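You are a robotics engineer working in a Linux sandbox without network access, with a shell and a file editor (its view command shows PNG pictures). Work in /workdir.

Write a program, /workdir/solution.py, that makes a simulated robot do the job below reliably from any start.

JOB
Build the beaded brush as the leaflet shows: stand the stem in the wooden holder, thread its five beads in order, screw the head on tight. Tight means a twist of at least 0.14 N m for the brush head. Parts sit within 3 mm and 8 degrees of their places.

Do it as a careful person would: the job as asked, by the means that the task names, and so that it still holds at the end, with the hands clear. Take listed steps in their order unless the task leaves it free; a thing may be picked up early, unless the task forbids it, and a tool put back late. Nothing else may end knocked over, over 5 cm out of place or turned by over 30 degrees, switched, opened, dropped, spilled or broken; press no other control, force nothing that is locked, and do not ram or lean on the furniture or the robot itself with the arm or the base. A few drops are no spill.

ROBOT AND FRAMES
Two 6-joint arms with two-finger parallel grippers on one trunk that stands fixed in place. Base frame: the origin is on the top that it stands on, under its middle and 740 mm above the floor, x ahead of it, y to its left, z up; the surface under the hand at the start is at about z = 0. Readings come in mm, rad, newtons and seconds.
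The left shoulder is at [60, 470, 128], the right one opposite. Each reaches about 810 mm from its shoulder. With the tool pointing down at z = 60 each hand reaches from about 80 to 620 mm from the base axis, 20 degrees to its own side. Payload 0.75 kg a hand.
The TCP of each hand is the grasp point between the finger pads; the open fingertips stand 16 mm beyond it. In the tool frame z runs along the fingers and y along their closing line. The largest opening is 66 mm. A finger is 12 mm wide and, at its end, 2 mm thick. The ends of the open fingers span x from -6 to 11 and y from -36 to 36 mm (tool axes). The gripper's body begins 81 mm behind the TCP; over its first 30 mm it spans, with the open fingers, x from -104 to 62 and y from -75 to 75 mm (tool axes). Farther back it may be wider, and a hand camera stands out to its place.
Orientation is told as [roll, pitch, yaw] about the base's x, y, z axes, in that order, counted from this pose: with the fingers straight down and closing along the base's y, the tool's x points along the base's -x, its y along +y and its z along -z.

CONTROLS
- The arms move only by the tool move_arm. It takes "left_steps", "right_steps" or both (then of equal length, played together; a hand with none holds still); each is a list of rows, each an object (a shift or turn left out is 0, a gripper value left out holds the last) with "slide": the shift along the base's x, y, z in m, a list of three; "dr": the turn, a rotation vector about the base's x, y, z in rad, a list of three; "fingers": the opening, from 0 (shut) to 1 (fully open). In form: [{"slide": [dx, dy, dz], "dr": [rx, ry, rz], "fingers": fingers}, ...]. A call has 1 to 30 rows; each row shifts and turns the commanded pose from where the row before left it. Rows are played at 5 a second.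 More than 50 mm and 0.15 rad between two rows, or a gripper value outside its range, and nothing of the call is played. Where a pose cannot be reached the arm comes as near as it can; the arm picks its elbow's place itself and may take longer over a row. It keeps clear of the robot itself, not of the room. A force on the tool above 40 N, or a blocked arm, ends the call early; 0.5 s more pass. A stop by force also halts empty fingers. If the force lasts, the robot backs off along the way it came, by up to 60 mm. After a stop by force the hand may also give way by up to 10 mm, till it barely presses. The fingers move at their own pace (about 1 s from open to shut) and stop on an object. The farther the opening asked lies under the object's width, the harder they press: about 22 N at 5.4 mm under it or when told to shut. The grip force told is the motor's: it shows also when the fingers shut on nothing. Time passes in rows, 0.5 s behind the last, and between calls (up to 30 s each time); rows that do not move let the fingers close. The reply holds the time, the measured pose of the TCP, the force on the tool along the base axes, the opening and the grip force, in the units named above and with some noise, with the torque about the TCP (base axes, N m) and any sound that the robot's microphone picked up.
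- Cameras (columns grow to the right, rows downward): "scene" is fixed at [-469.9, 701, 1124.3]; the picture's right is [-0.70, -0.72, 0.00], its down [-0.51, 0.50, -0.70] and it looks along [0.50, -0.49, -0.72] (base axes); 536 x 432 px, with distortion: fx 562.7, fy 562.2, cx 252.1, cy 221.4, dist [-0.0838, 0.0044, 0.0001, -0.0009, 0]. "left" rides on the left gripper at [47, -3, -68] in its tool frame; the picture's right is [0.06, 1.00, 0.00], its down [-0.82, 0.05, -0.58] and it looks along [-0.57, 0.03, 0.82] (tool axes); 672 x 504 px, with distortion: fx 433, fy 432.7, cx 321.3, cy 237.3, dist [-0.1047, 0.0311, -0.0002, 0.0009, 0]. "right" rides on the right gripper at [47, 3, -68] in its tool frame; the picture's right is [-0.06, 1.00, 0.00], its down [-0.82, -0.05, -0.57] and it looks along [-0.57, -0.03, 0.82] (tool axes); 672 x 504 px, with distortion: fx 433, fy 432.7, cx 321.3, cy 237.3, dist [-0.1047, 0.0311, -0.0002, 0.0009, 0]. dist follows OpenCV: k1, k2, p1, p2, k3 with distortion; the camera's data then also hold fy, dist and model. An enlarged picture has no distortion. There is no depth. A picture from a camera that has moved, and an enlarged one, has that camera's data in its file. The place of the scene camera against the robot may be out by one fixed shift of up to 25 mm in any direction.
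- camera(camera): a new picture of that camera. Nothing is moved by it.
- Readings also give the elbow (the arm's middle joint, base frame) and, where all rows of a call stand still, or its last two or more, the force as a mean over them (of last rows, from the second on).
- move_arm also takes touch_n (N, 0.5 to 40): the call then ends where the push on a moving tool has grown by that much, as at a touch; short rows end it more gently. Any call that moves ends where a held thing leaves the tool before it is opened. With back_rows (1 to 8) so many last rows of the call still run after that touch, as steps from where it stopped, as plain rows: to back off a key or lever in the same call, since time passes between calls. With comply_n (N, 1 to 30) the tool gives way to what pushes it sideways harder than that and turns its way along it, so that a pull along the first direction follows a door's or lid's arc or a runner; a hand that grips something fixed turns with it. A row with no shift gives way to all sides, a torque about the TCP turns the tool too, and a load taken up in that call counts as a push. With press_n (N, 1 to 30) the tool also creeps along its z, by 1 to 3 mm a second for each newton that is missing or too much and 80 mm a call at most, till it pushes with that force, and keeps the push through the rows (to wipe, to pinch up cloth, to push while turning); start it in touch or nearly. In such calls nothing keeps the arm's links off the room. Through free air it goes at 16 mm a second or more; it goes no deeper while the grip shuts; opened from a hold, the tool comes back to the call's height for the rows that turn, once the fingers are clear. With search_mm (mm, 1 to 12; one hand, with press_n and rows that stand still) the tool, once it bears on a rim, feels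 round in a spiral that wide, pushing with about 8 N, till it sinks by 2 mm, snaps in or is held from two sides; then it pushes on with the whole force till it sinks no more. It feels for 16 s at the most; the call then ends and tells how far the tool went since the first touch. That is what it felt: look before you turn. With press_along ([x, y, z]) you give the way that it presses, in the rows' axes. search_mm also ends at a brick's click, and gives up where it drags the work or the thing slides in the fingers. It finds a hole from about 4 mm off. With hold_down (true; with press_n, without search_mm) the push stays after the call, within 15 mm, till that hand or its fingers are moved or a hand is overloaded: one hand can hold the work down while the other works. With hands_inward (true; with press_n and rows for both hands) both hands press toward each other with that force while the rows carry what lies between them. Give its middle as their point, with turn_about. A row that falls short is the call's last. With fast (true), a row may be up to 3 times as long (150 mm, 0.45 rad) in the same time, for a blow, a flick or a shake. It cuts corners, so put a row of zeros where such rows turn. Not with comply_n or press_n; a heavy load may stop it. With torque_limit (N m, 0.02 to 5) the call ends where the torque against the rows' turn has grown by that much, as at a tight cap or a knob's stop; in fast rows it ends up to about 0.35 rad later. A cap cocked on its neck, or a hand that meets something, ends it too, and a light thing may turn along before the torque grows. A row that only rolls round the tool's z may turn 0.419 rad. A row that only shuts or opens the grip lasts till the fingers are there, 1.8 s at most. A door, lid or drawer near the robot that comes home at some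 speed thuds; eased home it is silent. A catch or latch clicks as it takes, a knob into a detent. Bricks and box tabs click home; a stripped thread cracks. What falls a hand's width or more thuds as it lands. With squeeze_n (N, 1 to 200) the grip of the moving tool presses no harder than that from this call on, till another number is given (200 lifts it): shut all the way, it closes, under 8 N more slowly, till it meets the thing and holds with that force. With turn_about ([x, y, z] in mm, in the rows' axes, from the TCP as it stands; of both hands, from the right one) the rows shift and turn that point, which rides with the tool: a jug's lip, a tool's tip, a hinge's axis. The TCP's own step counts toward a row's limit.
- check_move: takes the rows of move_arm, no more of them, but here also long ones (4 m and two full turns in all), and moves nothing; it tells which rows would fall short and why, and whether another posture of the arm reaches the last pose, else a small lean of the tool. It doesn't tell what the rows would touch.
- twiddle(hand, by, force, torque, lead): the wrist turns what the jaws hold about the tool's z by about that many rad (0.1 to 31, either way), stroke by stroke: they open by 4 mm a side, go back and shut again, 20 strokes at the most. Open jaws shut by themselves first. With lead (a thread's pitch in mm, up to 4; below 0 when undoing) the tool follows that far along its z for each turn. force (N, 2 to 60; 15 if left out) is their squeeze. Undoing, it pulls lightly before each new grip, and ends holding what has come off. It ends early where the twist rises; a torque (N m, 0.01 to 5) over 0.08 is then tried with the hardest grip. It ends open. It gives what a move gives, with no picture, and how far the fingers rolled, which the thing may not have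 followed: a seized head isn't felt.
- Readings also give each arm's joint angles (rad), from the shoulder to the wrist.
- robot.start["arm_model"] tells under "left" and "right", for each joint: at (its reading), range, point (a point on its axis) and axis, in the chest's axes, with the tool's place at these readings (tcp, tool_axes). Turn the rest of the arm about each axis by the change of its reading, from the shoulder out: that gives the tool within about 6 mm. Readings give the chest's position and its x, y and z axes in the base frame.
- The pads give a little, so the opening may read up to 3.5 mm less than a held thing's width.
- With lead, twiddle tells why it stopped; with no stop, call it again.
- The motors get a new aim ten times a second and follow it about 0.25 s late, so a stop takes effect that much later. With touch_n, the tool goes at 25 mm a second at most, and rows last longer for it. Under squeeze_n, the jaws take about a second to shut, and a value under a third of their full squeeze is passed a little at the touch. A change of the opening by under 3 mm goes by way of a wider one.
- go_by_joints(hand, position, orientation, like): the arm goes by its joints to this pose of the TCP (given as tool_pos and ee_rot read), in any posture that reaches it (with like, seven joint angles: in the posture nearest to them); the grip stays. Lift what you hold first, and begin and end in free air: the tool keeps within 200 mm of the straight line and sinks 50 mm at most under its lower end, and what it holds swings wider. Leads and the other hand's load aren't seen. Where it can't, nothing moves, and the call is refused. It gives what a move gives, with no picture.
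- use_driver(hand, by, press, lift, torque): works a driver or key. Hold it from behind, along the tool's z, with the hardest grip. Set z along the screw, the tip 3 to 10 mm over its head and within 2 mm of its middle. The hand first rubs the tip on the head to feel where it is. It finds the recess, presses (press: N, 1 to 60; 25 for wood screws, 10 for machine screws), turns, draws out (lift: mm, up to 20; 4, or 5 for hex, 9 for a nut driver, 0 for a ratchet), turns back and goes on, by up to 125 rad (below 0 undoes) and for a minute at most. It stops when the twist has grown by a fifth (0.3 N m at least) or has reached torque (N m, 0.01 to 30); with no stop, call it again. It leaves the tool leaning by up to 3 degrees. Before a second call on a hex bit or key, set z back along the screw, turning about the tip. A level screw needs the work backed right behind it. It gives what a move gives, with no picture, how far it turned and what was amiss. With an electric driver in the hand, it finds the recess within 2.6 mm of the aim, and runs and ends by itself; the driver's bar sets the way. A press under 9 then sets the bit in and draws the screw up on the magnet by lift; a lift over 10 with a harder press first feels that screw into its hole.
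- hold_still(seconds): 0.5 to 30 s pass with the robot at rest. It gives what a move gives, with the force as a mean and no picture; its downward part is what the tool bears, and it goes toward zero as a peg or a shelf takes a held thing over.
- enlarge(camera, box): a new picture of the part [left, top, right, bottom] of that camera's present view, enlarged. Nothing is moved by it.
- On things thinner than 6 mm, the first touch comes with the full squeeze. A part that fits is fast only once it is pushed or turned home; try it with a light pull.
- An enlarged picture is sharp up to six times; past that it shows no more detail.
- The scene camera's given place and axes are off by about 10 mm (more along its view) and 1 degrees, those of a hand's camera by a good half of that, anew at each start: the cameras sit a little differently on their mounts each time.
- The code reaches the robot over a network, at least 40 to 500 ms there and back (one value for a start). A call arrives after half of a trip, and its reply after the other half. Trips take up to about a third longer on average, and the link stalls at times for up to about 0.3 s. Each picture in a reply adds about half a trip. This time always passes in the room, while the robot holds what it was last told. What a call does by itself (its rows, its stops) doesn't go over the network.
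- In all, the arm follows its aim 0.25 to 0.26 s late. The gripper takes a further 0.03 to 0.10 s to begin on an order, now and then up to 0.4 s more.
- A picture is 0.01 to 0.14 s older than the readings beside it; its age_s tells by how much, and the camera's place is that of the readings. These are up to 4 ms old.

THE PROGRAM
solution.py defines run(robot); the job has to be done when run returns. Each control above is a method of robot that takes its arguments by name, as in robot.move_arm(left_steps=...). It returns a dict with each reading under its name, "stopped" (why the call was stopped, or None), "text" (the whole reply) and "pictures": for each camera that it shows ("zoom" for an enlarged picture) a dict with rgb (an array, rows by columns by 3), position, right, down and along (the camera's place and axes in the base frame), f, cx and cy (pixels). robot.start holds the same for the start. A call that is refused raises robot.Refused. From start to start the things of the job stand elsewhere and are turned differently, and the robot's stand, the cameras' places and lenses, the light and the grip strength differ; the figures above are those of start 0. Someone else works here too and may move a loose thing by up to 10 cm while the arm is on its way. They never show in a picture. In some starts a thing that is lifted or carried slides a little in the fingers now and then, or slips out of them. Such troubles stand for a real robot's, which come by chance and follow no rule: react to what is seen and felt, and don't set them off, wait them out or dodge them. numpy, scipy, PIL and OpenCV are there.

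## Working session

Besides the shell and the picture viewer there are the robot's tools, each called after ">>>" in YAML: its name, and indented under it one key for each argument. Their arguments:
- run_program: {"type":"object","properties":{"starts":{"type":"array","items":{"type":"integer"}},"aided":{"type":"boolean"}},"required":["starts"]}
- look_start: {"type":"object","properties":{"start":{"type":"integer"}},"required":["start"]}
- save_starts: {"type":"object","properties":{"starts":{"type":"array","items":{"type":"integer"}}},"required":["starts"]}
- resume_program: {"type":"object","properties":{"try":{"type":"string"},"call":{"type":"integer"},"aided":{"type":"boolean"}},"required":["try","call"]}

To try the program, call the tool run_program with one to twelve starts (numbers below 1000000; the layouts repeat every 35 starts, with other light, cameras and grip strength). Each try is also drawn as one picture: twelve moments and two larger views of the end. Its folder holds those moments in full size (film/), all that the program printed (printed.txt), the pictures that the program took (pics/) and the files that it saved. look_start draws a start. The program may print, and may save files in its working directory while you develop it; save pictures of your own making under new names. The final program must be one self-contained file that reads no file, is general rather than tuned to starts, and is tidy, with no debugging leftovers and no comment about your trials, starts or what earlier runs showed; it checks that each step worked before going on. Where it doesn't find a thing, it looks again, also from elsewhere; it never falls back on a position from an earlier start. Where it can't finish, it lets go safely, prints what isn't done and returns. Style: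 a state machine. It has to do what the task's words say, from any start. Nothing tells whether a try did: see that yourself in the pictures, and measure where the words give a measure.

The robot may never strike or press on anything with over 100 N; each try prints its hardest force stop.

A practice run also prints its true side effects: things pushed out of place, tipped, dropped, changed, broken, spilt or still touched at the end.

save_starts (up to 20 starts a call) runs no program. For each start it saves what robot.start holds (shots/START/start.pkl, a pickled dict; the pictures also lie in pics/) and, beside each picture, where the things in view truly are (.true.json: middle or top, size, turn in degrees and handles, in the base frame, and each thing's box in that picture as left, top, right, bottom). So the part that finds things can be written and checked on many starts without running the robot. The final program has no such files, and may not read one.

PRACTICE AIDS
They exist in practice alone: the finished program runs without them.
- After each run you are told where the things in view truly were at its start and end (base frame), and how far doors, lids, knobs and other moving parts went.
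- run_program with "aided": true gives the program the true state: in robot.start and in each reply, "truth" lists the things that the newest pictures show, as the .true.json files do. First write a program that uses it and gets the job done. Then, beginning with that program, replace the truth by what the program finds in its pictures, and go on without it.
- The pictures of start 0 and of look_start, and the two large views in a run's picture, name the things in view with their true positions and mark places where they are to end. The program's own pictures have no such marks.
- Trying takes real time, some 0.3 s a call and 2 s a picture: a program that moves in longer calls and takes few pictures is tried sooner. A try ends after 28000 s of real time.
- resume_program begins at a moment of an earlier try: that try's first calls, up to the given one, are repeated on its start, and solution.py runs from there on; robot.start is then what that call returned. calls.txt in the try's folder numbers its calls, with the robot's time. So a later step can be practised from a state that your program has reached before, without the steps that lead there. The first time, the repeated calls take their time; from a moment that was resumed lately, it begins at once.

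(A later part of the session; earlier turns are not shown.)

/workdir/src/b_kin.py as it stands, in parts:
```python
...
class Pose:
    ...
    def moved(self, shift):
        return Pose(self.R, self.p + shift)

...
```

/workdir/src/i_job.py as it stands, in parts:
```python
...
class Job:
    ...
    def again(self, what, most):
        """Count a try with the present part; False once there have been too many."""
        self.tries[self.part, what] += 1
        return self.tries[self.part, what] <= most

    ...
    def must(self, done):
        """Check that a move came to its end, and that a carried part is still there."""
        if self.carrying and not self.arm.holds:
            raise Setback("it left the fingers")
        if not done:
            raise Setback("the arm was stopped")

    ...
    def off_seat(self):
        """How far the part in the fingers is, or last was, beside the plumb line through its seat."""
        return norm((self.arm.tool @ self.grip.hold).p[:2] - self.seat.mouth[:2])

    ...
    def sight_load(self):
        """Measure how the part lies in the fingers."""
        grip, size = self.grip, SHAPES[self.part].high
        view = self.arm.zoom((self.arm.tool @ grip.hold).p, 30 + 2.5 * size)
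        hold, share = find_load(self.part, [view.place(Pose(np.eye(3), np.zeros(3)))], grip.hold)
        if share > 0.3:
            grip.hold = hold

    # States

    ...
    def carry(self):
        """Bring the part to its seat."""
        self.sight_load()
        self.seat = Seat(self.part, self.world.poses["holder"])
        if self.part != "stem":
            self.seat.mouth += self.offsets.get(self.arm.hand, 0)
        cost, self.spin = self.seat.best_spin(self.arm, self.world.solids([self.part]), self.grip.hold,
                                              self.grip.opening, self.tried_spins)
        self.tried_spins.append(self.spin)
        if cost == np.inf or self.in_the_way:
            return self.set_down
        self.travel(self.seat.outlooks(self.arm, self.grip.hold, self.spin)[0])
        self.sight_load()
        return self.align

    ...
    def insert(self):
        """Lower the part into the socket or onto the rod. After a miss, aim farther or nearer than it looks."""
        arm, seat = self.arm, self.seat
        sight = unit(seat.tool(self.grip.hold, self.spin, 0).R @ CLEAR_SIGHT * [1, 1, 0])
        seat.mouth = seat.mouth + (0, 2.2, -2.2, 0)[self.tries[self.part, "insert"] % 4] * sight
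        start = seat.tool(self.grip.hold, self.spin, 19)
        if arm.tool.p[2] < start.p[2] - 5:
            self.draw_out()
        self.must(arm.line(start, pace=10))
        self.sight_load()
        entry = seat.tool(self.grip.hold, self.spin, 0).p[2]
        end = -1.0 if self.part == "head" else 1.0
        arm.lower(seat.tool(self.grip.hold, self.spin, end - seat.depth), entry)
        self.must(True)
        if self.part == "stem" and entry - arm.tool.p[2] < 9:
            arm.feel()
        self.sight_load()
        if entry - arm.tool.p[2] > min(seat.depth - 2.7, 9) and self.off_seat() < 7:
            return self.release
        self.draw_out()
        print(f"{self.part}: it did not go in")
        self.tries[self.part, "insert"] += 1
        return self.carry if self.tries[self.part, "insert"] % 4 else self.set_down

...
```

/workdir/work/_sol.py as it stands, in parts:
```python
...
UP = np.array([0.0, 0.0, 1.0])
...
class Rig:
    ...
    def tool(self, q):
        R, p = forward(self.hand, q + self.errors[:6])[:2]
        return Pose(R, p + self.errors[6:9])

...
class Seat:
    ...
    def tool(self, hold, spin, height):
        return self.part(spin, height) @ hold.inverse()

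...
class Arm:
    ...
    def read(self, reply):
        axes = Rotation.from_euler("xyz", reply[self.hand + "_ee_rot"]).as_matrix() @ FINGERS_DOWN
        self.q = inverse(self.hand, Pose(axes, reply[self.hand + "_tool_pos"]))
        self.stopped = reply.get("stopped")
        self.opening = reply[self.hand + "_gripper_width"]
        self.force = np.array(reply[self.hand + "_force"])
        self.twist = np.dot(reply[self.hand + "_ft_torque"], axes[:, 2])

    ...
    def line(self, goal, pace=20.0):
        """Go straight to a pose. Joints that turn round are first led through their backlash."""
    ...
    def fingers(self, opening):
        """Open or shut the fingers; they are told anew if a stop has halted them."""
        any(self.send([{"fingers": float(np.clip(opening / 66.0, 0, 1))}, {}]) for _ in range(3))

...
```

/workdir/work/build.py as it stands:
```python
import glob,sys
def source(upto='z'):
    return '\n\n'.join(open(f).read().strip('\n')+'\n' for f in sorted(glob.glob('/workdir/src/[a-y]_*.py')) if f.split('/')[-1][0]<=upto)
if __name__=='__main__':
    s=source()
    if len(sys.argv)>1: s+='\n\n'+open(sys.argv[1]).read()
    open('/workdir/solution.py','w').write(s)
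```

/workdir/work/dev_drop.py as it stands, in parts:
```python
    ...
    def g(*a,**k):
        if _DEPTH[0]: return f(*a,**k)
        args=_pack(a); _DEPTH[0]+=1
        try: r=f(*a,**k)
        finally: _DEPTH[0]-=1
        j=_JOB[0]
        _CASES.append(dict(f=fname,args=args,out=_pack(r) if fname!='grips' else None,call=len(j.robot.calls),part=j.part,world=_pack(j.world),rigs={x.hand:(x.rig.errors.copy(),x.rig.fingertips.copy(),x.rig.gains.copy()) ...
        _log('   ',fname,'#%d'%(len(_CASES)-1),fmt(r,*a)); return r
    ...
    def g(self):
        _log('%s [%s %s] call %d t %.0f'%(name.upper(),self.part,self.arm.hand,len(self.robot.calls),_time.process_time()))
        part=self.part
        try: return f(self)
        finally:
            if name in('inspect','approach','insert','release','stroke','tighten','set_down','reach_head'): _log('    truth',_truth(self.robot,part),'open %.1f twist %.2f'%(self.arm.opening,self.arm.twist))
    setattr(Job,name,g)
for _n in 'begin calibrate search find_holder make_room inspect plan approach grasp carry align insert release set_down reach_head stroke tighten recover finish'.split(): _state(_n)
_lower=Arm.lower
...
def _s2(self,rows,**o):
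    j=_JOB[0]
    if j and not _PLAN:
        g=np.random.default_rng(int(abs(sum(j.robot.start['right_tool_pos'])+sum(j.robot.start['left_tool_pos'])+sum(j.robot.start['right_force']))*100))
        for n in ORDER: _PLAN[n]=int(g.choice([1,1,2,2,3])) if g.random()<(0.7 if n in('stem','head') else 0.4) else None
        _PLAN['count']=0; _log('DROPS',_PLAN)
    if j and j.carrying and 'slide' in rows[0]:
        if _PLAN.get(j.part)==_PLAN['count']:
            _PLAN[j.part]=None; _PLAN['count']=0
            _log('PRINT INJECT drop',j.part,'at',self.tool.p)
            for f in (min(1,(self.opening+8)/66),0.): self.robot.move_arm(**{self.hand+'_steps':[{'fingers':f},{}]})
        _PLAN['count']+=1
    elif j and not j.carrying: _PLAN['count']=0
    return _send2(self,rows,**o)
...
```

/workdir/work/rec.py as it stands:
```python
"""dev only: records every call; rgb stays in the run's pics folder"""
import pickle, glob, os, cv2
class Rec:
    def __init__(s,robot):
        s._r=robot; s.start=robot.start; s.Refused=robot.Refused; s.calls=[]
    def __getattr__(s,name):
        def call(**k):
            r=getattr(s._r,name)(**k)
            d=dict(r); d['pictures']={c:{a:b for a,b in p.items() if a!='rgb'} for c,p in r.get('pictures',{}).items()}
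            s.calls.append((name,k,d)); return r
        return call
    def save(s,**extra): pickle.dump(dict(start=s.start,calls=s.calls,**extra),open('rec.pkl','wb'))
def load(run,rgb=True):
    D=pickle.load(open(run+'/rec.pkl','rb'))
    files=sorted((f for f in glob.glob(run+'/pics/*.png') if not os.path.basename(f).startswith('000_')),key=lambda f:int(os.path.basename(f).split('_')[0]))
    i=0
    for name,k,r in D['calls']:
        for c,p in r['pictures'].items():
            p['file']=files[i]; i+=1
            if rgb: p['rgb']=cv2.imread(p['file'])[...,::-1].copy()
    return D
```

View /workdir/work/o.png

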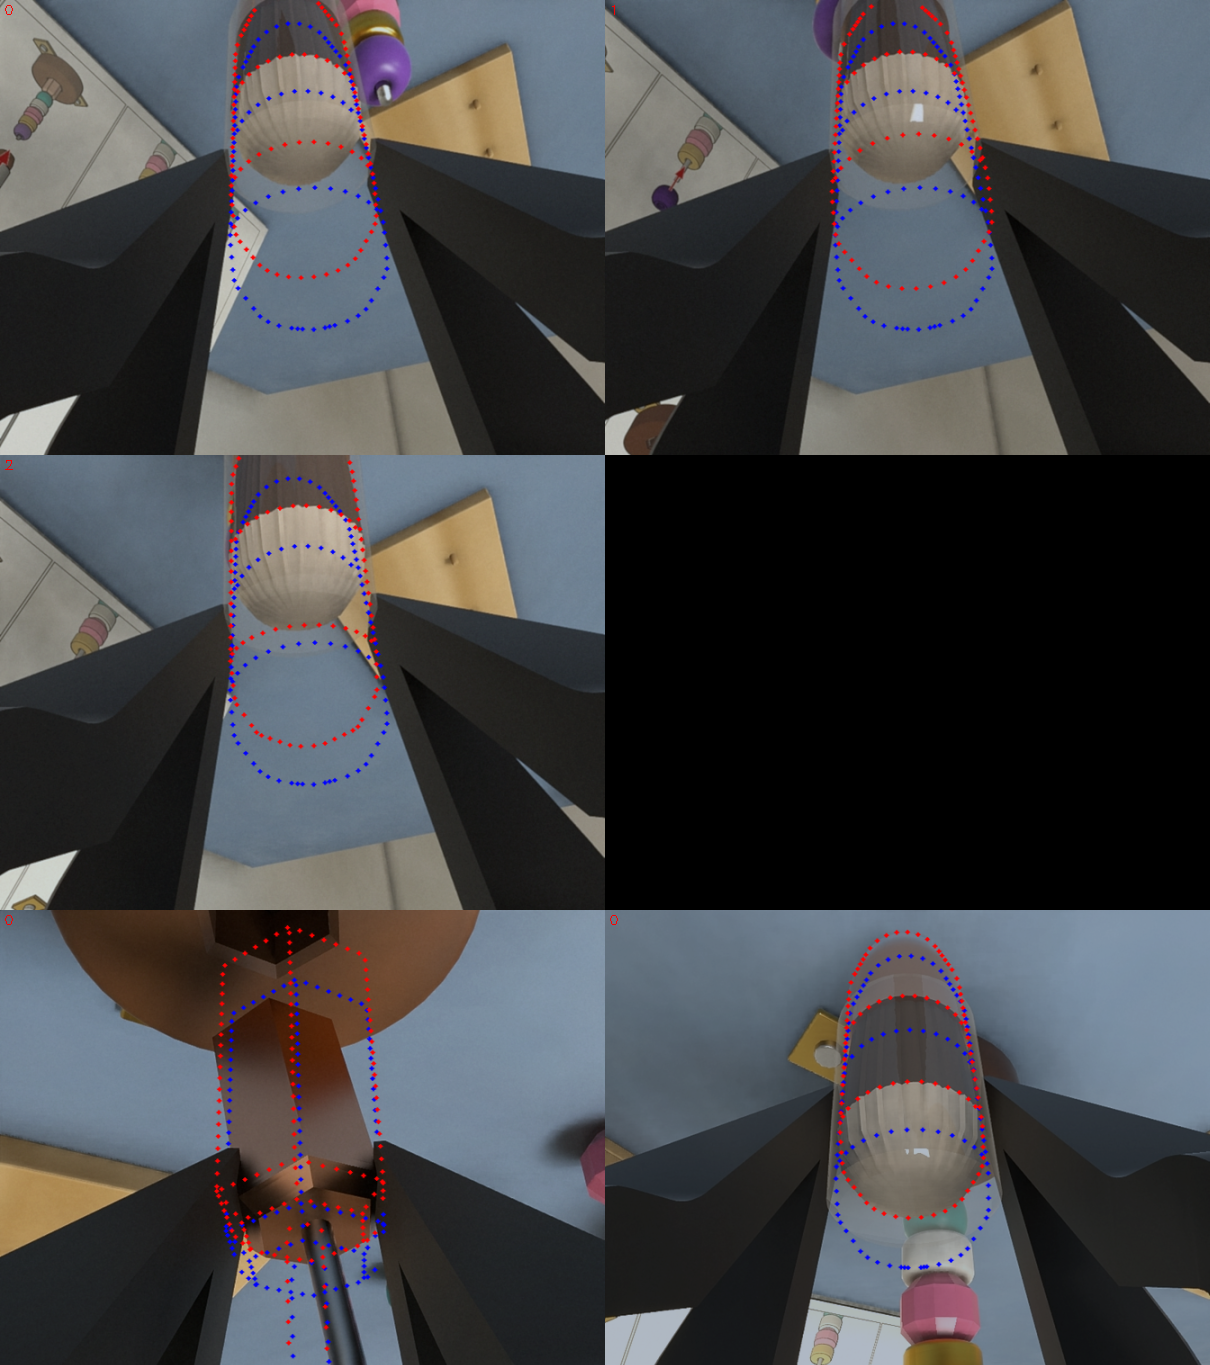

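```bash
cd /workdir/work && cat ed.py && python3 - <<'E'
p='/workdir/src/i_job.py'; s=open(p).read()
def sub(a,b):
    global s
    assert s.count(a)==1,(s.count(a),a); s=s.replace(a,b)
sub('''        """Measure how the part lies in the fingers."""''','''        """Measure how the part lies in the fingers; False if it can't be made out there."""''')
sub('''        if share > 0.3:
            grip.hold = hold
''','''        if share > 0.3:
            grip.hold = hold
        return share > 0.3
''')
sub('''[0])
        self.sight_load()
        return self.align
''','''[0])
        return self.align if self.sight_load() else self.check_grip

    def check_grip(self):
        """The part does not show where the fingers should have it: look again from higher up, else take it anew."""
        self.must(self.arm.line(self.arm.tool.moved(30 * UP), pace=10))
        return self.carry if self.sight_load() and self.again("check grip", 3) else self.set_down
''')
sub('''        self.must(arm.line(start, pace=10))
        self.sight_load()
''','''        self.must(arm.line(start, pace=10))
        if not self.sight_load():
            return self.check_grip
''')
sub('''        self.sight_load()
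        if entry - arm.tool.p[2] > min(seat.depth - 2.7, 9) and self.off_seat() < 7:
''','''        if self.sight_load() and entry - arm.tool.p[2] > min(seat.depth - 2.7, 9) and self.off_seat() < 7:
''')
open(p,'w').write(s)
for p in ('dev.py','dev_drop.py'):
    s=open(p).read(); sub("grasp carry align","grasp carry check_grip align"); open(p,'w').write(s)
E
cd .. && cat src/b_kin.py src/c_shape.py
```

```text
def sub(f,a,b):
    f='/workdir/'+f; s=open(f).read(); assert s.count(a)==1,(f,a,s.count(a)); open(f,'w').write(s.replace(a,b))
def cut(f,a,b,new):
    f='/workdir/'+f; s=open(f).read(); i=s.index(a); j=s.index(b,i) if b else len(s); open(f,'w').write(s[:i]+new+s[j:])
# --------------------------------------------------------------------------
# Geometry and kinematics
# --------------------------------------------------------------------------

def unit(v):
    v = np.asarray(v, float)
    return v / np.maximum(norm(v, axis=-1, keepdims=True), 1e-12)


def turn(vector):
    """Rotation matrix of a rotation vector."""
    return cv2.Rodrigues(np.asarray(vector, float))[0]


def turn_vector(matrix):
    return Rotation.from_matrix(matrix).as_rotvec()


def turn_onto(a, b):
    """The smallest rotation that takes the direction a to b."""
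    axis = np.cross(a, b)
    if norm(axis) < 1e-9:
        return np.eye(3) if np.dot(a, b) > 0 else turn(np.pi * unit(np.cross(a, [0.6, 0.8, 0.1])))
    return turn(unit(axis) * np.arctan2(norm(axis), np.dot(a, b)))


def angle_between(a, b):
    return np.arctan2(norm(np.cross(a, b)), np.dot(a, b))


def wrap(angle, period=2 * np.pi):
    return (angle + period / 2) % period - period / 2


def about(axis, angle):
    """Rotation about the x (0), y (1) or z (2) axis; angle may be an array."""
    angle = np.asarray(angle, float)
    i, j = (axis + 1) % 3, (axis + 2) % 3
    R = np.zeros(angle.shape + (3, 3))
    R[..., axis, axis] = 1
    R[..., i, i] = R[..., j, j] = np.cos(angle)
    R[..., j, i] = np.sin(angle)
    R[..., i, j] = -np.sin(angle)
    return R


def hand_axes(yaw, pitch=0.0):
    """Tool axes: the camera looks towards yaw; pitch swings the fingers that way."""
    return about(2, yaw) @ about(1, -pitch) @ FINGERS_DOWN


class Pose:
    """A frame: axes R (as columns) and origin p."""

    def __init__(self, R, p):
        self.R, self.p = np.array(R, float), np.array(p, float)

    def __matmul__(self, other):
        return Pose(self.R @ other.R, self.place(other.p))

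    def place(self, points):
        return np.asarray(points, float) @ self.R.T + self.p

    def local(self, points):
        return (np.asarray(points, float) - self.p) @ self.R

    def inverse(self):
        return Pose(self.R.T, -self.p @ self.R)

    def moved(self, shift):
        return Pose(self.R, self.p + shift)

    @property
    def axis(self):
        return self.R[:, 2]


FLIP = Pose(about(0, np.pi), np.zeros(3))


def forward(hand, q):
    """Tool axes, TCP, wrist and elbow for joint angles q[..., 6]."""
    s, q = SIDE[hand], np.asarray(q, float)
    R = about(2, s * q[..., 0]) @ about(1, q[..., 1])
    elbow = SHOULDER[hand] + R @ UPPER_ARM
    R = R @ about(1, q[..., 2])
    wrist = elbow + FOREARM * R[..., 2]
    R = R @ about(2, s * q[..., 3]) @ about(1, q[..., 4]) @ about(2, s * q[..., 5])
    return R, wrist + WRIST_TO_TCP * R[..., 2], wrist, elbow


def inverse(hand, pose):
    """Joint angles (elbow up) for a tool pose; the arm is stretched where it is too far."""
    s = SIDE[hand]
    w = pose.p - WRIST_TO_TCP * pose.axis - SHOULDER[hand]
    upper, offset = norm(UPPER_ARM), np.arctan2(UPPER_ARM[0], UPPER_ARM[2])
    cosine = np.clip((w @ w - upper ** 2 - FOREARM ** 2) / (2 * upper * FOREARM), -1, 1)
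    bend, waist = np.arccos(cosine), np.arctan2(w[1], w[0])
    lean = (np.arctan2(np.hypot(w[0], w[1]), w[2])
            - np.arctan2(FOREARM * np.sin(bend), upper + FOREARM * cosine))
    M = (about(2, waist) @ about(1, lean + bend)).T @ pose.R
    return np.array([s * waist, lean - offset, bend + offset, s * np.arctan2(M[1, 2], M[0, 2]),
                     np.arccos(np.clip(M[2, 2], -1, 1)), s * np.arctan2(M[2, 1], -M[2, 0])])


def jacobian(hand, q):
    """Shift of the TCP (rows 0-2) and turn of the tool (rows 3-5) per joint."""
    R, p = forward(hand, np.vstack([q, q + 1e-5 * np.eye(6)]))[:2]
    return np.vstack([(p[1:] - p[0]).T, turn_vector(R[1:] @ R[0].T).T]) / 1e-5


def closest_point(origins, directions):
    """The point nearest to a bundle of rays, and its largest distance from them."""
    across = np.eye(3) - directions[:, :, None] * directions[:, None, :]
    point = np.linalg.solve(across.sum(0) + 1e-9 * np.eye(3), np.einsum("nij,nj->i", across, origins))
    return point, norm(np.einsum("nij,nj->ni", across, point - origins), axis=1).max()
# --------------------------------------------------------------------------
# Shapes (mm)
# --------------------------------------------------------------------------

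class Solid:
    """The convex hull of some corners."""

    def __init__(self, corners):
        self.corners = np.array(corners, float).reshape(-1, 3)
        self.middle = (self.corners.min(0) + self.corners.max(0)) / 2
        self.size = norm(self.corners - self.middle, axis=1).max()

    @cached_property
    def planes(self):
        return np.unique(ConvexHull(self.corners).equations.round(4), axis=0)

    def at(self, pose):
        solid = Solid(pose.place(self.corners))
        normals = self.planes[:, :3] @ pose.R.T
        solid.planes = np.column_stack([normals, self.planes[:, 3] - normals @ pose.p])
        return solid

    def distance(self, points):
        """Distance of points[n, 3] from the surface, rather too small near edges; below 0 inside."""
        return (self.planes[:, :3] @ points.T + self.planes[:, 3:]).max(0)

    def hides(self, eye, points, margin=0.0):
        """Whether the solid, grown by margin, lies between the eye and each of points[n, 3]."""
        sights, way = points - eye, self.middle - eye
        hidden = sights @ way > 0 if way @ way > self.size ** 2 else np.ones(len(points), bool)
        hidden &= (sights @ way) ** 2 >= (way @ way - (self.size + margin) ** 2) * np.einsum("ij,ij->i", sights, sights)
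        if hidden.any():
            outside = self.planes[:, :3] @ eye + self.planes[:, 3] - margin
            nearing = -self.planes[:, :3] @ sights[hidden].T / np.where(outside == 0, 1e-9, outside)[:, None]
            entry = nearing[outside > 0].min(0, initial=np.inf)
            hidden[hidden] = entry > nearing[outside <= 0].max(0, initial=1.0)
        return hidden


def rings(profile, sides):
    """Corners [ring, side] round the z axis for rows of (radius, height)."""
    angle = (np.arange(sides) + 0.5) * 2 * np.pi / sides
    return np.array([np.column_stack([r * np.cos(angle), r * np.sin(angle), np.full(sides, z)])
                     for r, z in profile])


def box(xs, ys, zs):
    return Solid([[x, y, z] for x in xs for y in ys for z in zs])


def column(radius, low, high):
    return Solid(rings([(radius / np.cos(np.pi / 12), low), (radius / np.cos(np.pi / 12), high)], 12))


class Shape:
    """A body round its z axis, from rows of (radius, height, colour from there upwards).

    Its outline is always an edge in a picture; so are the rings named in creases, the long edges
    of a prism, the mouths of a bore and the edges of a fitting. It looks alike after a turn by period.
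    """

    def __init__(self, profile, sides=48, creases=(), bore=0.0, fitting=None, period=0.0):
        outline = np.array([row[:2] for row in profile], float)
        grid = rings(outline, sides)
        self.corners, self.bore, self.fitting, self.period = grid.reshape(-1, 3), bore, fitting, period
        self.radius, self.low, self.high = outline[:, 0].max(), outline[0, 1], outline[-1, 1]
        self.solid = Solid(rings(outline * [1.02, 1], min(sides, 12)))
        along, up = np.roll(grid, -1, 1) - grid, grid[1:] - grid[:-1]
        faces = unit(np.cross(along[:-1], up))
        caps = np.broadcast_to(UP, (1, sides, 3))
        below, above = np.concatenate([-caps, faces]), np.concatenate([faces, caps])
        lines = [(grid[i, j], along[i, j], below[i, j], above[i, j]) for i in creases for j in range(sides)]
        if sides <= 12:
            lines += [(grid[i, j], up[i, j], faces[i, j - 1], faces[i, j])
                      for i in range(len(up)) for j in range(sides)]
        if bore:
            lines += [(start, end - start, side * UP, side * UP) for side in (1, -1)
                      for start, end in loop(rings([(bore, side * (self.high - 0.4))], 16)[0])]
        self.lines = np.array(lines).reshape(-1, 4, 3).transpose(1, 0, 2)
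        self.skin = self.make_skin(profile)

    @staticmethod
    def make_skin(profile):
        """Evenly spread points on the surface, with their normals, per colour."""
        rows = [(0, profile[0][1], profile[0][2]), *profile, (0, profile[-1][1], None)]
        skin, step = {}, max(row[0] for row in profile) / 3.5
        for (r0, z0, colour), (r1, z1, _) in zip(rows, rows[1:]):
            count = int(np.hypot(r1 - r0, z1 - z0) / step + 0.7)
            for share in (np.arange(count) + 0.5) / max(count, 1):
                radius = 0.93 * (r0 + share * (r1 - r0))
                if radius > 3.5:
                    ring = rings([(radius, z0 + share * (z1 - z0))], int(6.3 * radius / step))[0]
                    normals = unit(unit(ring * [1, 1, 0]) * (z1 - z0) + UP * (r0 - r1))
                    skin.setdefault(colour, []).append(np.stack([ring, normals], 1))
        return {colour: np.concatenate(points) for colour, points in skin.items()}

    def edges(self, eye, count):
        """Points and tangents of the edges that show from an eye (in the shape's frame)."""
        found = [outline_of(self.corners, eye, count)]
        step = norm(np.diff(found[0][0], axis=0), axis=1).mean()
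        start, run, left, right = self.lines
        sight = unit(eye - start)
        shown = np.minimum((left * sight).sum(1), (right * sight).sum(1)) > 0.15
        if shown.any():
            found.append(spread_over(start[shown], run[shown], step))
        if self.fitting:
            points, tangents = self.fitting.edges(eye, count)
            shown = ~self.solid.hides(eye, points, -0.5)
            found.append((points[shown], tangents[shown]))
        return tuple(np.vstack(each) for each in zip(*found))

    def lowest(self, pose):
        return pose.place(self.corners)[:, 2].min()


def spread_over(starts, runs, step):
    """Points about step apart on some straight lines, with the lines' directions."""
    lengths = norm(runs, axis=1)
    ends = np.cumsum(lengths)
    marks = np.arange(step / 2, lengths.sum(), step)
    i = np.searchsorted(ends, marks).clip(max=len(ends) - 1)
    return starts[i] + runs[i] * (1 - (ends[i] - marks) / lengths[i])[:, None], unit(runs[i])


def outline_of(corners, eye, count):
    """Points and tangents of the outline of a convex body, seen from an eye."""
    local = (corners - eye) @ turn_onto(UP, unit(corners.mean(0) - eye))
    flat = 1000 * local[:, :2] / local[:, 2:].clip(1.0)
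    hull = cv2.convexHull(flat.astype(np.float32), returnPoints=False).ravel()
    runs = corners[np.roll(hull, -1)] - corners[hull]
    return spread_over(corners[hull], runs, norm(runs, axis=1).sum() / count)


def bead(colour, half, **facets):
    """A bead from the upper half of its profile."""
    rows = [(r, -z, colour) for r, z in half[::-1] if z] + [(r, z, colour) for r, z in half]
    return Shape(rows, bore=2.65, **facets)


def disc(radius, height):
    return [(radius - 2.2 + 2.2 * np.cos(a), height / 2 - 2.2 + 2.2 * np.sin(a)) for a in np.linspace(0, np.pi / 2, 5)]


class Wire:
    """Straight edges, given by their ends."""

    def __init__(self, ends):
        self.ends = np.array(ends, float)

    def edges(self, eye, count):
        runs = self.ends[:, 1] - self.ends[:, 0]
        return spread_over(self.ends[:, 0], runs, norm(runs, axis=1).sum() / count)


def loop(corners):
    return np.stack([corners, np.roll(corners, -1, 0)], 1)


def rectangle(xs, ys, z):
    return box(xs, ys, [z]).corners[[0, 1, 3, 2]]


# The stem's frame lies in the middle of its hexagonal foot; the tip's at the rod's end.
STEM_TIP = 106.0
ROD = Shape([(2, 18, "steel"), (2, STEM_TIP, "steel")], 16)
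TIP = Shape([(2, -6.2, "steel"), (2, -1, "steel"), (1, 0, "steel")], 24)

# The holder's socket, and the brass plate by which it is screwed down.
SOCKET_DEPTH = 14.0
SOCKET_AND_PLATE = Wire(np.vstack([loop(rings([(12.45, 12)], 6)[0]), loop(rectangle((-53, 53), (-12, 12), -10))]))

BALL = [(10.5, 0), (10.42, 1.9), (10.17, 3.4), (9.76, 4.7), (9.2, 5.9), (8.48, 6.9), (7.61, 7.8), (6.61, 8.57),
        (5.8, 9)]
SHAPES = {
    "teal bead": bead("teal", BALL),
    "white bead": bead("pale", disc(11, 13)),
    "pink bead": bead("pink", [(11.5, 4.8), (7.15, 10)], sides=12, creases=(1, 2), period=np.pi / 6),
    "gold bead": bead("gold", disc(11, 12)),
    "purple bead": bead("purple", BALL),
    "orange bead": bead("orange", BALL),
    "black bead": bead("dark", disc(11, 13)),
    "stem": Shape([(10.4, -18, "brown"), (10.4, 15, "brown"), (7.6, 18, "brown")], 6, creases=(1, 2),
                  fitting=ROD, period=np.pi / 3),
    "head": Shape([(10, -34.5, "brown"), (13, -23.5, "brown"), (13, -6.5, "dark"), (13.5, 17.5, "pale"),
                   (12.8, 25, "pale"), (9.3, 30.5, "pale"), (4, 33, "pale")], creases=(2, 3)),
    "holder": Shape([(34, -12, "brown"), (34, 9, "brown"), (33.1, 11.1, "brown"), (31, 12, "brown")],
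                    fitting=SOCKET_AND_PLATE, period=np.pi),
    "trunk": Shape([(50, -20, "dark"), (50, 20, "dark")]),
}

# The leaflet's frame lies under its middle, with x towards its back.
PANEL = np.array([(-95, -210, 0), (-95, 210, 0), (29, 210, 265), (29, -210, 265)])

# Half the length, half the width and the height of the two boards.
BOARDS = {"flat board": (100, 50, 10), "stem board": (65, 35, 18)}
HOLE_FLOOR = 6.0

# What each thing fills, in its own frame.
BODIES = {name: [shape.solid] for name, shape in SHAPES.items()}
BODIES.update({name: [box((-x, x), (-y, y), (0, z))] for name, (x, y, z) in BOARDS.items()})
BODIES["leaflet"] = [Solid([*PANEL, (97, -210, 0), (97, 210, 0)])]
BODIES["stem"] += [column(4, 18, STEM_TIP)]
BODIES["holder"] += [box((-53, 53), (-12, 12), (-12, -10)), box((-48, 48), (-5, 5), (-12, -6))]
BODIES["trunk"] += [column(37, 20, 85), Solid(rings([(26, 20), (32, 500)], 8) - [[[0, 0, 0]], [[100, 0, 0]]])]
BODIES["flat board"] += [column(3, 10, 17).at(Pose(np.eye(3), [x, 25 if x % 50 else -25, 0]))
                         for x in range(-75, 76, 25)]
BODIES["brush"] = [column(14, 0, 128)]
BODIES["arm"] = [column(98, 0, 130), column(65, 0, 170)]

# The gripper, in the tool's frame. A part is held at PAD.
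PAD = np.array([4.0, 0.0, 10.0])
FINGERTIPS = np.array([4.95, 0.0, 16.0])
CLEAR_SIGHT = unit([-0.28, 0.0, 0.96])      # from the camera past the fingertips
FINGER = Solid([(-0.4, 0, 16), (10.3, 0, 16), (9.6, 1.9, 16), (-0.4, 1.9, 16),
                (-21.1, 5.5, -45), (22, 5.5, -45), (22.2, 27.3, -45), (-21, 27.3, -45)])
KNUCKLE = box((-30, 30), (5, 28), (-81, -45))
HOUSING = [box((-24, 24), (-75, 75), (-112, -81)), box((-35, 30), (-35, 35), (-230, -112)),
           box((-112, -35), (-30, 30), (-150, -100)), box((24, 66), (-12, 12), (-95, -66))]


def finger_places(opening):
    return [Pose(np.diag([1, side, 1]), [0, side * opening / 2, 0]) for side in (1, -1)]


def finger_edges(opening):
    """The edges by which the ends of the fingers show in their camera."""
    ends = np.array([[(-0.4, 0, 16), (10.3, 0, 16)], [(-0.4, 0, 16), (-7.2, 1.8, -4)],
                     [(9.6, 1.9, 16), (12.7, 8.2, 1)]])
    return Wire(np.vstack([place.place(ends) for place in finger_places(opening)]))
```

```bash
cd /workdir && sed -n '1,/^def best_by_edges/p' src/e_fit.py; sed -n '/^def colour_match/,$p' src/e_fit.py
```

```text
# --------------------------------------------------------------------------
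# Fitting shapes to pictures
# --------------------------------------------------------------------------

def shown_edges(view, shape, pose, blockers=(), above=-np.inf, count=80):
    """The edge points of a shape that a view shows, with their tangents, in the base frame."""
    points, tangents = shape.edges(pose.local(view.camera.p), count)
    points, tangents = pose.place(points), tangents @ pose.R.T
    seen = view.sees(points, blockers) & (points[:, 2] > above)
    return points[seen], tangents[seen]


def grid(*axes):
    """All points of a grid, from (reach, step) for each axis."""
    marks = [np.arange(-int(reach / step), int(reach / step) + 1) * step for reach, step in axes]
    return np.stack(np.meshgrid(*marks, indexing="ij"), -1).reshape(-1, len(axes))


def best_by_edges(views, shape, pose, shifts, width=0.4, **limits):
def colour_match(views, shape, axes, places, blockers=(), doubt=0.3):
    """For many poses of a shape: how well (up to 1) all its colours show in the views.

    doubt counts as so many views against each pose, which weighs down those that are seen little.
    """
    fit, shown = np.zeros((2, len(shape.skin), len(places)))
    for view in views:
        ends = places + 0.7 * shape.high * axes[:, :, 2]
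        rows = np.nonzero(view.sees(places, blockers) | view.sees(ends, blockers))[0]
        if not len(rows):
            continue
        R, p = axes[rows].transpose(0, 2, 1), places[rows, None]
        for i, (colour, skin) in enumerate(shape.skin.items()):
            points = skin[:, 0] @ R + p
            facing = ((skin[:, 1] @ R) * unit(view.camera.p - points)).sum(-1)
            weight = facing * (facing > 0.25)
            weight /= weight.sum(1, keepdims=True) + 1e-9
            weight[weight > 0] *= view.sees(points[weight > 0], blockers)
            likeness = sample(view.likeness(colour), view.project(points))
            if len(shape.skin) == 1:
                ring = rings([(1.3 * np.hypot(shape.radius, 0.5 * shape.high), 0)], 16)[0] @ view.camera.R.T
                likeness -= sample(view.likeness(colour), view.project(p + ring)).mean(1, keepdims=True)
            fit[i, rows] += (weight * likeness).sum(1)
            shown[i, rows] += weight.sum(1)
    return np.exp(np.log((fit / (shown + doubt)).clip(0.01)).mean(0))


def find_fingertips(views):
    """Measure where the camera sits against the fingertips, which show alike in all these views."""
    view = copy.copy(views[0])
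    view.image = np.mean([each.image for each in views], 0)
    view.colours = cv2.transform(np.log(view.image + 0.04), OPPONENTS)
    view.fingers = []
    edges = finger_edges(view.opening)
    pose = view.tool
    for reach, step in ((21, 1.4), (2, 0.4)):
        pose = best_by_edges([view], edges, pose, cube(reach, step), width=step)[0]
    pose, share = refine([view], edges, pose, [3] * 3 + [0.01] * 3)
    if share > 0.4:
        view.rig.fingertips = view.camera.local(pose.place(FINGERTIPS))
    return share > 0.4


def adjust(rigs, marks):
    """Find the rigs' errors from marks seen in many views.

    marks: {name: (place, heights that it may have, [(view, pixel), ...])}. Returns their places.
    """
    names = list(marks)
    seen = [(i, view, uv) for i, name in enumerate(names) for view, uv in marks[name][2]]
    groups = []
    for rig in rigs:
        own = [(i, view.q, (uv - view.centre) / view.f) for i, view, uv in seen if view.rig is rig]
        groups.append([np.array(column) for column in zip(*own)])

    def misses(x):
        places, out = x[24:].reshape(-1, 3), []
        for rig, errors, group in zip(rigs, x[:24].reshape(2, 12), groups):
            if group:
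                R, p = rig.cameras(group[1], errors)
                local = np.einsum("nji,nj->ni", R, places[group[0]] - p)
                out.append(((local[:, :2] / local[:, 2:] - group[2]) / 0.0015).ravel())
        heights = [min(abs(place[2] - z) for z in marks[name][1]) for name, place in zip(names, places)]
        return np.concatenate([*out, np.array(heights) / 0.7])

    def residuals(x, tolerance):
        miss = misses(x)
        return np.r_[np.sign(miss) * tolerance * np.sqrt(np.log1p((miss / tolerance) ** 2)), x[:24] / spread[:24]]

    x = np.concatenate([rig.errors for rig in rigs] + [marks[name][0] for name in names])
    spread = np.r_[Rig.SPREAD, Rig.SPREAD, np.full(3 * len(names), 10.0)]
    for tolerance in (30, 6, 1.5):
        x = least_squares(residuals, x, x_scale=spread, args=(tolerance,), max_nfev=30, ftol=1e-4).x
    for rig, errors in zip(rigs, x[:24].reshape(2, 12)):
        rig.errors = errors
    return dict(zip(names, x[24:].reshape(-1, 3)))
```

```bash
cd /workdir/work && python3 - <<'E'
p='dev_drop.py'; s=open(p).read()
s=s.replace("_PLAN[n]=int(g.choice([1,1,2,2,3])) if g.random()<(0.7 if n in('stem','head') else 0.4) else None",
 "_PLAN[n]=int(g.choice([2,2,3,4,5,6,7] if n in('stem','head') else [3,4,5,6,7,8])) if g.random()<(1.0 if n=='head' else 0.7 if n=='stem' else 0.25) else None")
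open(p,'w').write(s)
E
cd .. && python3 work/build.py work/dev_drop.py && python3 -c "import ast;ast.parse(open('solution.py').read())"
```

```text
(no output)
```

>>> run_program:
  starts: [148,149,150,152,153]
  aided: true

```text
start 148: the program ran to its end; ended at 607 s after 428 calls; force stops 0; side effects: none; picture: runs/036_start148/film.png
truly, at the start (base frame, mm): brush stem middle [197.0, -296.0, 68.0], turned -93.0 degrees; teal bead middle [116.0, -122.0, 9.0], turned 148.0 degrees; white bead middle [257.0, -197.0, 7.0], turned -75.0 degrees; pink bead middle [186.0, 279.0, 10.0], turned -29.0 degrees; gold bead middle [248.0, -33.0, 6.0], turned 140.0 degrees; purple bead middle [304.0, 17.0, 9.0], turned -126.0 degrees; brush head middle [159.0, -176.0, 35.0], turned 59.0 degrees; parts board middle [196.0, -326.0, 12.0], turned -93.0 degrees; orange bead middle [195.0, 160.0, 19.0], turned -90.0 degrees; leaflet middle [469.0, -69.0, 133.0], turned -99.0 degrees
truly, at the end (base frame, mm): brush stem middle [287.0, -43.0, 7.0], turned -75.0 degrees; teal bead middle [116.0, -122.0, 9.0], turned 148.0 degrees; white bead middle [257.0, -197.0, 7.0], turned -75.0 degrees; pink bead middle [186.0, 279.0, 10.0], turned -29.0 degrees; gold bead middle [248.0, -31.0, 6.0], turned 141.0 degrees; purple bead middle [304.0, 17.0, 9.0], turned -126.0 degrees; brush head middle [159.0, -176.0, 35.0], turned 59.0 degrees; parts board middle [194.0, -326.0, 12.0], turned -92.0 degrees; orange bead middle [195.0, 160.0, 19.0], turned -90.0 degrees; black bead middle [145.0, 135.0, 17.0], turned -90.0 degrees
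stem: it left the fingers
stem: looking again
stem: no grip is free
stem: no grip is free
stem: no grip is free
stem: looking again
stem: no grip is free
stem: looking again
stem: no grip is free
stem: looking again
stem: no grip is free
stem: looking again
stem: no grip is free
Not done: the stem is not fitted, the teal bead is not fitted, the white bead is not fitted, the pink bead is not fitted, the gold bead is not fitted, the purple bead is not fitted, the head is not fitted, the head is not tight.

start 149: the program ran to its end; ended at 915 s after 652 calls; force stops 0; side effects: none; picture: runs/036_start149/film.png
truly, at the start (base frame, mm): brush stem middle [357.0, -278.0, 68.0], turned -76.0 degrees; teal bead middle [126.0, 187.0, 9.0], turned -63.0 degrees; white bead middle [389.0, -24.0, 7.0], turned 37.0 degrees; pink bead middle [380.0, -144.0, 10.0], turned -175.0 degrees; gold bead middle [147.0, -64.0, 6.0], turned 174.0 degrees; purple bead middle [237.0, -62.0, 9.0], turned 89.0 degrees; brush head middle [252.0, -124.0, 35.0], turned 74.0 degrees; parts board middle [320.0, 110.0, 9.0], turned -90.0 degrees; black bead middle [295.0, 135.0, 17.0], turned -90.0 degrees; orange bead middle [345.0, 160.0, 19.0], turned -90.0 degrees; leaflet middle [592.0, 2.0, 133.0], turned -84.0 degrees; parts board middle [364.0, -307.0, 12.0], turned -76.0 degrees
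truly, at the end (base frame, mm): brush stem middle [330.0, -100.0, 72.0], turned -34.0 degrees; teal bead middle [330.0, -101.0, 55.0], turned -29.0 degrees; white bead middle [329.0, -100.0, 70.0], turned -11.0 degrees; pink bead middle [329.0, -100.0, 87.0], turned 99.0 degrees; gold bead middle [329.0, -100.0, 103.0], turned 130.0 degrees; purple bead middle [329.0, -100.0, 118.0], turned 128.0 degrees; brush head middle [330.0, -100.0, 161.0], turned 15.0 degrees; parts board middle [362.0, -308.0, 12.0], turned -76.0 degrees; orange bead middle [345.0, 160.0, 19.0], turned -90.0 degrees; black bead middle [295.0, 135.0, 17.0], turned -90.0 degrees
head: it left the fingers
head: looking again
The brush is built.

start 150: the program ran to its end; ended at 893 s after 694 calls; force stops 0; side effects: none; picture: runs/036_start150/film.png
truly, at the start (base frame, mm): brush stem middle [204.0, -279.0, 68.0], turned -112.0 degrees; teal bead middle [149.0, 69.0, 9.0], turned -121.0 degrees; white bead middle [198.0, -84.0, 7.0], turned 143.0 degrees; pink bead middle [143.0, -33.0, 10.0], turned -178.0 degrees; gold bead middle [206.0, -136.0, 6.0], turned 159.0 degrees; purple bead middle [330.0, -192.0, 9.0], turned 96.0 degrees; brush head middle [380.0, -229.0, 35.0], turned 136.0 degrees; parts board middle [270.0, 110.0, 9.0], turned -90.0 degrees; black bead middle [245.0, 135.0, 17.0], turned -90.0 degrees; orange bead middle [295.0, 160.0, 19.0], turned -90.0 degrees; parts board middle [193.0, -306.0, 12.0], turned -112.0 degrees; leaflet middle [576.0, -109.0, 133.0], turned -79.0 degrees
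truly, at the end (base frame, mm): brush stem middle [280.0, -100.0, 72.0], turned 86.0 degrees; teal bead middle [280.0, -101.0, 55.0], turned 135.0 degrees; white bead middle [280.0, -100.0, 70.0], turned -165.0 degrees; pink bead middle [280.0, -100.0, 87.0], turned 115.0 degrees; gold bead middle [279.0, -100.0, 103.0], turned 173.0 degrees; purple bead middle [280.0, -100.0, 118.0], turned 107.0 degrees; brush head middle [280.0, -100.0, 161.0], turned 146.0 degrees; parts board middle [193.0, -307.0, 12.0], turned -112.0 degrees; orange bead middle [295.0, 160.0, 19.0], turned -90.0 degrees; black bead middle [245.0, 135.0, 17.0], turned -90.0 degrees
teal bead: it left the fingers
teal bead: looking again
The brush is built.

start 152: the program ran to its end; ended at 625 s after 435 calls; force stops 0; side effects: none; picture: runs/036_start152/film.png
truly, at the start (base frame, mm): brush stem middle [106.0, -268.0, 68.0], turned -125.0 degrees; teal bead middle [98.0, -130.0, 9.0], turned 75.0 degrees; white bead middle [227.0, -231.0, 7.0], turned 22.0 degrees; pink bead middle [316.0, 175.0, 10.0], turned -176.0 degrees; gold bead middle [85.0, 260.0, 6.0], turned 127.0 degrees; purple bead middle [74.0, -65.0, 9.0], turned 127.0 degrees; brush head middle [216.0, -38.0, 35.0], turned -75.0 degrees; parts board middle [89.0, -292.0, 12.0], turned -125.0 degrees; leaflet middle [372.0, -68.0, 133.0], turned -89.0 degrees; orange bead middle [195.0, 160.0, 19.0], turned -90.0 degrees
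truly, at the end (base frame, mm): brush stem middle [263.0, -180.0, 7.0], turned 84.0 degrees; teal bead middle [98.0, -130.0, 9.0], turned 75.0 degrees; white bead middle [227.0, -231.0, 7.0], turned 22.0 degrees; pink bead middle [316.0, 175.0, 10.0], turned -176.0 degrees; gold bead middle [85.0, 260.0, 6.0], turned 127.0 degrees; purple bead middle [74.0, -65.0, 9.0], turned 127.0 degrees; brush head middle [216.0, -38.0, 35.0], turned -75.0 degrees; parts board middle [89.0, -292.0, 12.0], turned -125.0 degrees; orange bead middle [195.0, 160.0, 19.0], turned -90.0 degrees; black bead middle [145.0, 135.0, 17.0], turned -90.0 degrees
stem: it left the fingers
stem: looking again
stem: no grip is free
stem: no grip is free
stem: no grip is free
stem: looking again
stem: no grip is free
stem: looking again
stem: no grip is free
stem: looking again
stem: no grip is free
stem: looking again
stem: no grip is free
Not done: the stem is not fitted, the teal bead is not fitted, the white bead is not fitted, the pink bead is not fitted, the gold bead is not fitted, the purple bead is not fitted, the head is not fitted, the head is not tight.

start 153: the program ran to its end; ended at 1347 s after 805 calls; force stops 0; side effects: none; picture: runs/036_start153/film.png
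truly, at the start (base frame, mm): brush stem middle [225.0, -255.0, 68.0], turned -56.0 degrees; teal bead middle [242.0, -162.0, 9.0], turned 175.0 degrees; white bead middle [68.0, 159.0, 7.0], turned -134.0 degrees; pink bead middle [74.0, -93.0, 10.0], turned -94.0 degrees; gold bead middle [301.0, 151.0, 6.0], turned 80.0 degrees; purple bead middle [323.0, 64.0, 9.0], turned 156.0 degrees; brush head middle [130.0, -261.0, 35.0], turned 111.0 degrees; leaflet middle [498.0, -166.0, 133.0], turned -99.0 degrees; parts board middle [242.0, -279.0, 12.0], turned -56.0 degrees; parts board middle [220.0, 160.0, 9.0], turned -90.0 degrees; orange bead middle [245.0, 210.0, 19.0], turned -90.0 degrees; black bead middle [195.0, 185.0, 17.0], turned -90.0 degrees
truly, at the end (base frame, mm): brush stem middle [230.0, -50.0, 72.0], turned -154.0 degrees; teal bead middle [230.0, -50.0, 55.0], turned -85.0 degrees; white bead middle [230.0, -50.0, 70.0], turned -176.0 degrees; pink bead middle [230.0, -51.0, 87.0], turned -146.0 degrees; gold bead middle [230.0, -51.0, 103.0], turned 178.0 degrees; purple bead middle [230.0, -50.0, 118.0], turned 47.0 degrees; brush head middle [230.0, -50.0, 161.0], turned 13.0 degrees; parts board middle [242.0, -282.0, 12.0], turned -55.0 degrees; orange bead middle [245.0, 210.0, 19.0], turned -90.0 degrees; black bead middle [195.0, 185.0, 17.0], turned -90.0 degrees; parts board middle [220.0, 160.0, 9.0], turned -90.0 degrees
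stem: it left the fingers
stem: looking again
head: it left the fingers
head: looking again
The brush is built.
```

```bash
cd /workdir/work && python3 an.py '036*' | cut -c1-200 | grep -v "no grip\|looking again\|RECOVER"; for r in 148 152 153; do echo; sed -n '/INJECT drop stem/,+16p' ../runs/036_start$r/log.txt | cut -c1-200; done; cat t18.py
```

```text
== 036_start148
   stem right c86 | PRINT INJECT drop stem at [204.9 -74.3  77. ]
   stem right c86 | PRINT stem: it left the fingers
   stem right c424 | PRINT Not done: the stem is not fitted, the teal bead is not fitted, the white bead is not fitted, the pink bead is not fitted, the gold bead is not fitted, the purple be
== 036_start149
   gold bead right c357 | find_load #45 d[-0.1  0.  -0.1] turn [0.1 1.3 0.2] share 0.49
   head right c486 | PRINT INJECT drop head at [ 253.7 -138.6  119.4]
   head right c486 | PRINT head: it left the fingers
== 036_start150
   teal bead left c144 | PRINT INJECT drop teal bead at [ 251.1 -110.9  190.3]
   teal bead left c144 | PRINT teal bead: it left the fingers
   head right c553 | PRINT INJECT drop head at [ 374.5 -229.7   79.5]
   head right c553 | find_load #66 d[ 5.6 -0.3  6.1] turn [ 0.6 -0.4 -0.2] share 0.25
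   head right c559 | find_load #67 d[ 5.6 -0.2  6.5] turn [ 1.6  0.  -0.8] share 0.22
   head right c561 | SET_DOWN [head right] call 561 t 42
== 036_start152
   stem right c83 | PRINT INJECT drop stem at [ 207.7 -106.6   84.3]
   stem right c83 | PRINT stem: it left the fingers
   stem right c364 | take_stock #23 missing ['pink bead']
   stem right c431 | PRINT Not done: the stem is not fitted, the teal bead is not fitted, the white bead is not fitted, the pink bead is not fitted, the gold bead is not fitted, the purple be
== 036_start153
   stem right c86 | PRINT INJECT drop stem at [260.8 -50.2  81.2]
   stem right c86 | PRINT stem: it left the fingers
   stem right c170 | SET_DOWN [stem right] call 170 t 18
   gold bead left c502 | find_load #56 d[ 0.   0.  -0.1] turn [0.3 3.  0.1] share 0.49
   head right c628 | PRINT INJECT drop head at [250.  -84.7 202.3]
   head right c628 | PRINT head: it left the fingers

PRINT INJECT drop stem at [204.9 -74.3  77. ]
PRINT stem: it left the fingers
RECOVER [stem right] call 91 t 8
SEARCH [stem right] call 94 t 8
PRINT stem: looking again
    take_stock #7 missing []
INSPECT [stem left] call 140 t 11
    recognise #8 stem [249.3 -56.6   8. ] tilt 95 yaw -168 edges 0.61
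    truth [287.0, -43.0, 7.0] tilt 95 yaw -75.0 open 66.0 twist -0.04
PLAN [stem right] call 152 t 17
    grips #9 0
PRINT stem: no grip is free
RECOVER [stem right] call 152 t 17
INSPECT [stem right] call 154 t 17
    recognise #10 stem [249.  -56.8   8.2] tilt 95 yaw -168 edges 0.62
    truth [287.0, -43.0, 7.0] tilt 95 yaw -75.0 open 66.0 twist -0.06
PLAN [stem right] call 164 t 22

PRINT INJECT drop stem at [ 207.7 -106.6   84.3]
PRINT stem: it left the fingers
RECOVER [stem right] call 86 t 8
SEARCH [stem right] call 89 t 8
PRINT stem: looking again
    take_stock #7 missing []
INSPECT [stem left] call 135 t 12
    recognise #8 stem [ 266.9 -141.8    8.4] tilt 96 yaw 92 edges 0.45
    truth [263.0, -180.0, 7.0] tilt 95 yaw 84.0 open 65.9 twist -0.03
PLAN [stem right] call 148 t 17
    grips #9 0
PRINT stem: no grip is free
RECOVER [stem right] call 148 t 17
INSPECT [stem right] call 150 t 17
    recognise #10 stem [ 266.5 -141.6    8.4] tilt 94 yaw 94 edges 0.45
    truth [263.0, -180.0, 7.0] tilt 95 yaw 84.0 open 65.9 twist -0.03
PLAN [stem right] call 160 t 22

PRINT INJECT drop stem at [260.8 -50.2  81.2]
PRINT stem: it left the fingers
RECOVER [stem right] call 91 t 8
SEARCH [stem right] call 94 t 8
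PRINT stem: looking again
    take_stock #7 missing []
INSPECT [stem left] call 140 t 12
    recognise #8 stem [ 280.9 -109.2    8.7] tilt 95 yaw 130 edges 0.52
    truth [309.0, -141.0, 7.0] tilt 95 yaw -49.0 open 66.1 twist -0.01
PLAN [stem right] call 152 t 18
    grips #9 11 right slant 1.30 open 39
APPROACH [stem right] call 156 t 18
    sharpen #10 stem d[ 0.   0.5 -1.4] tilt 94 edges 0.61
    truth [309.0, -141.0, 7.0] tilt 95 yaw -49.0 open 38.9 twist 0.07
GRASP [stem right] call 166 t 18
CARRY [stem right] call 169 t 18
    find_load #11 d[-0.2  0.1 -0.9] turn [ 0.1 -0.3  0.8] share 0.66
from S import *
import multiprocessing as mp
class FA:
    def __init__(s,rig): s.rig=rig; s.hand=rig.hand; s.q=rig.joints(Pose(hand_axes(0),[220,-470*SIDE[rig.hand],290]))
def world(n):
    f='cache/w%d.pkl'%n
    if not os.path.exists(f):
        rigs,views,T,off,P=calibrated(n); W=World(); W.take_stock(views,[]); pickle.dump((rigs,{k:(p.R,p.p) for k,p in W.poses.items()},T,off),open(f,'wb'))
    rigs,ps,T,off=pickle.load(open(f,'rb')); W=World(); W.poses={k:Pose(*v) for k,v in ps.items()}
    W.poses['holder']=Pose(about(2,np.pi/2),W.poses['holder'].p)
    return rigs,W,T,off
def one(n):
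    rigs,W,T,off=world(n); arms=[FA(r) for r in rigs.values()]; t=time.time(); out='%2d '%n; fitted=[]
    err=[norm((W.poses[k].place([0,0,44*(k=='stem')])-off-T[TN.get(k,k)]['centre'])) if k in W.poses else 99 for k in W.LOOSE if TN.get(k,k) in T]
    out+='e%.0f(%s) '%(max(err),W.LOOSE[np.argmax(err)][:4])
    for name in ORDER:
        ol=[outlooks(W,a,name)[1] for a in arms]
        G=grips(W,arms,name); out+=" [%.0f]"%norm((W.poses[name].p-W.poses["holder"].p)[:2])
        if not G: out+=' NONE'
        else:
            g=G[0]; direct=Seat(name,W.poses["holder"]).best_spin(g.arm,W.solids([name]),g.hold,g.opening)[0]<99; room=Room(g.arm,W.solids([name]),g.opening)
            gap=room.gaps([room.joints(p) for p in [g.tool,*backed_off(g.tool)]])[:,1:].min()
            r=Room(g.arm,W.solids(),g.opening).route(backed_off(g.tool)[-1])
            out+=' %s%s%.1f/%.0f%s%s'%(g.arm.hand[0],'' if direct else 'RELAY',np.arccos(-g.hold.axis[2]),gap,'' if r else 'NOROUTE','' if min(ol)<99 else 'NOLOOK')
        s=Seat(name,W.poses['holder']); W.poses[name]=s.part(np.pi/2,-s.depth); fitted.append(name)
    rr=[Turning(W,a,W.poses['head'].p+17.5*UP).span for a in arms]
    return out+' roll %s t%.0f'%([None if r is None else round(r[0]-r[1],1).item() for r in rr],time.time()-t)
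if __name__=='__main__':
    with mp.Pool(2) as p:
        for o in p.imap(one,[int(a) for a in sys.argv[1:]] or range(35)): print(o)
```

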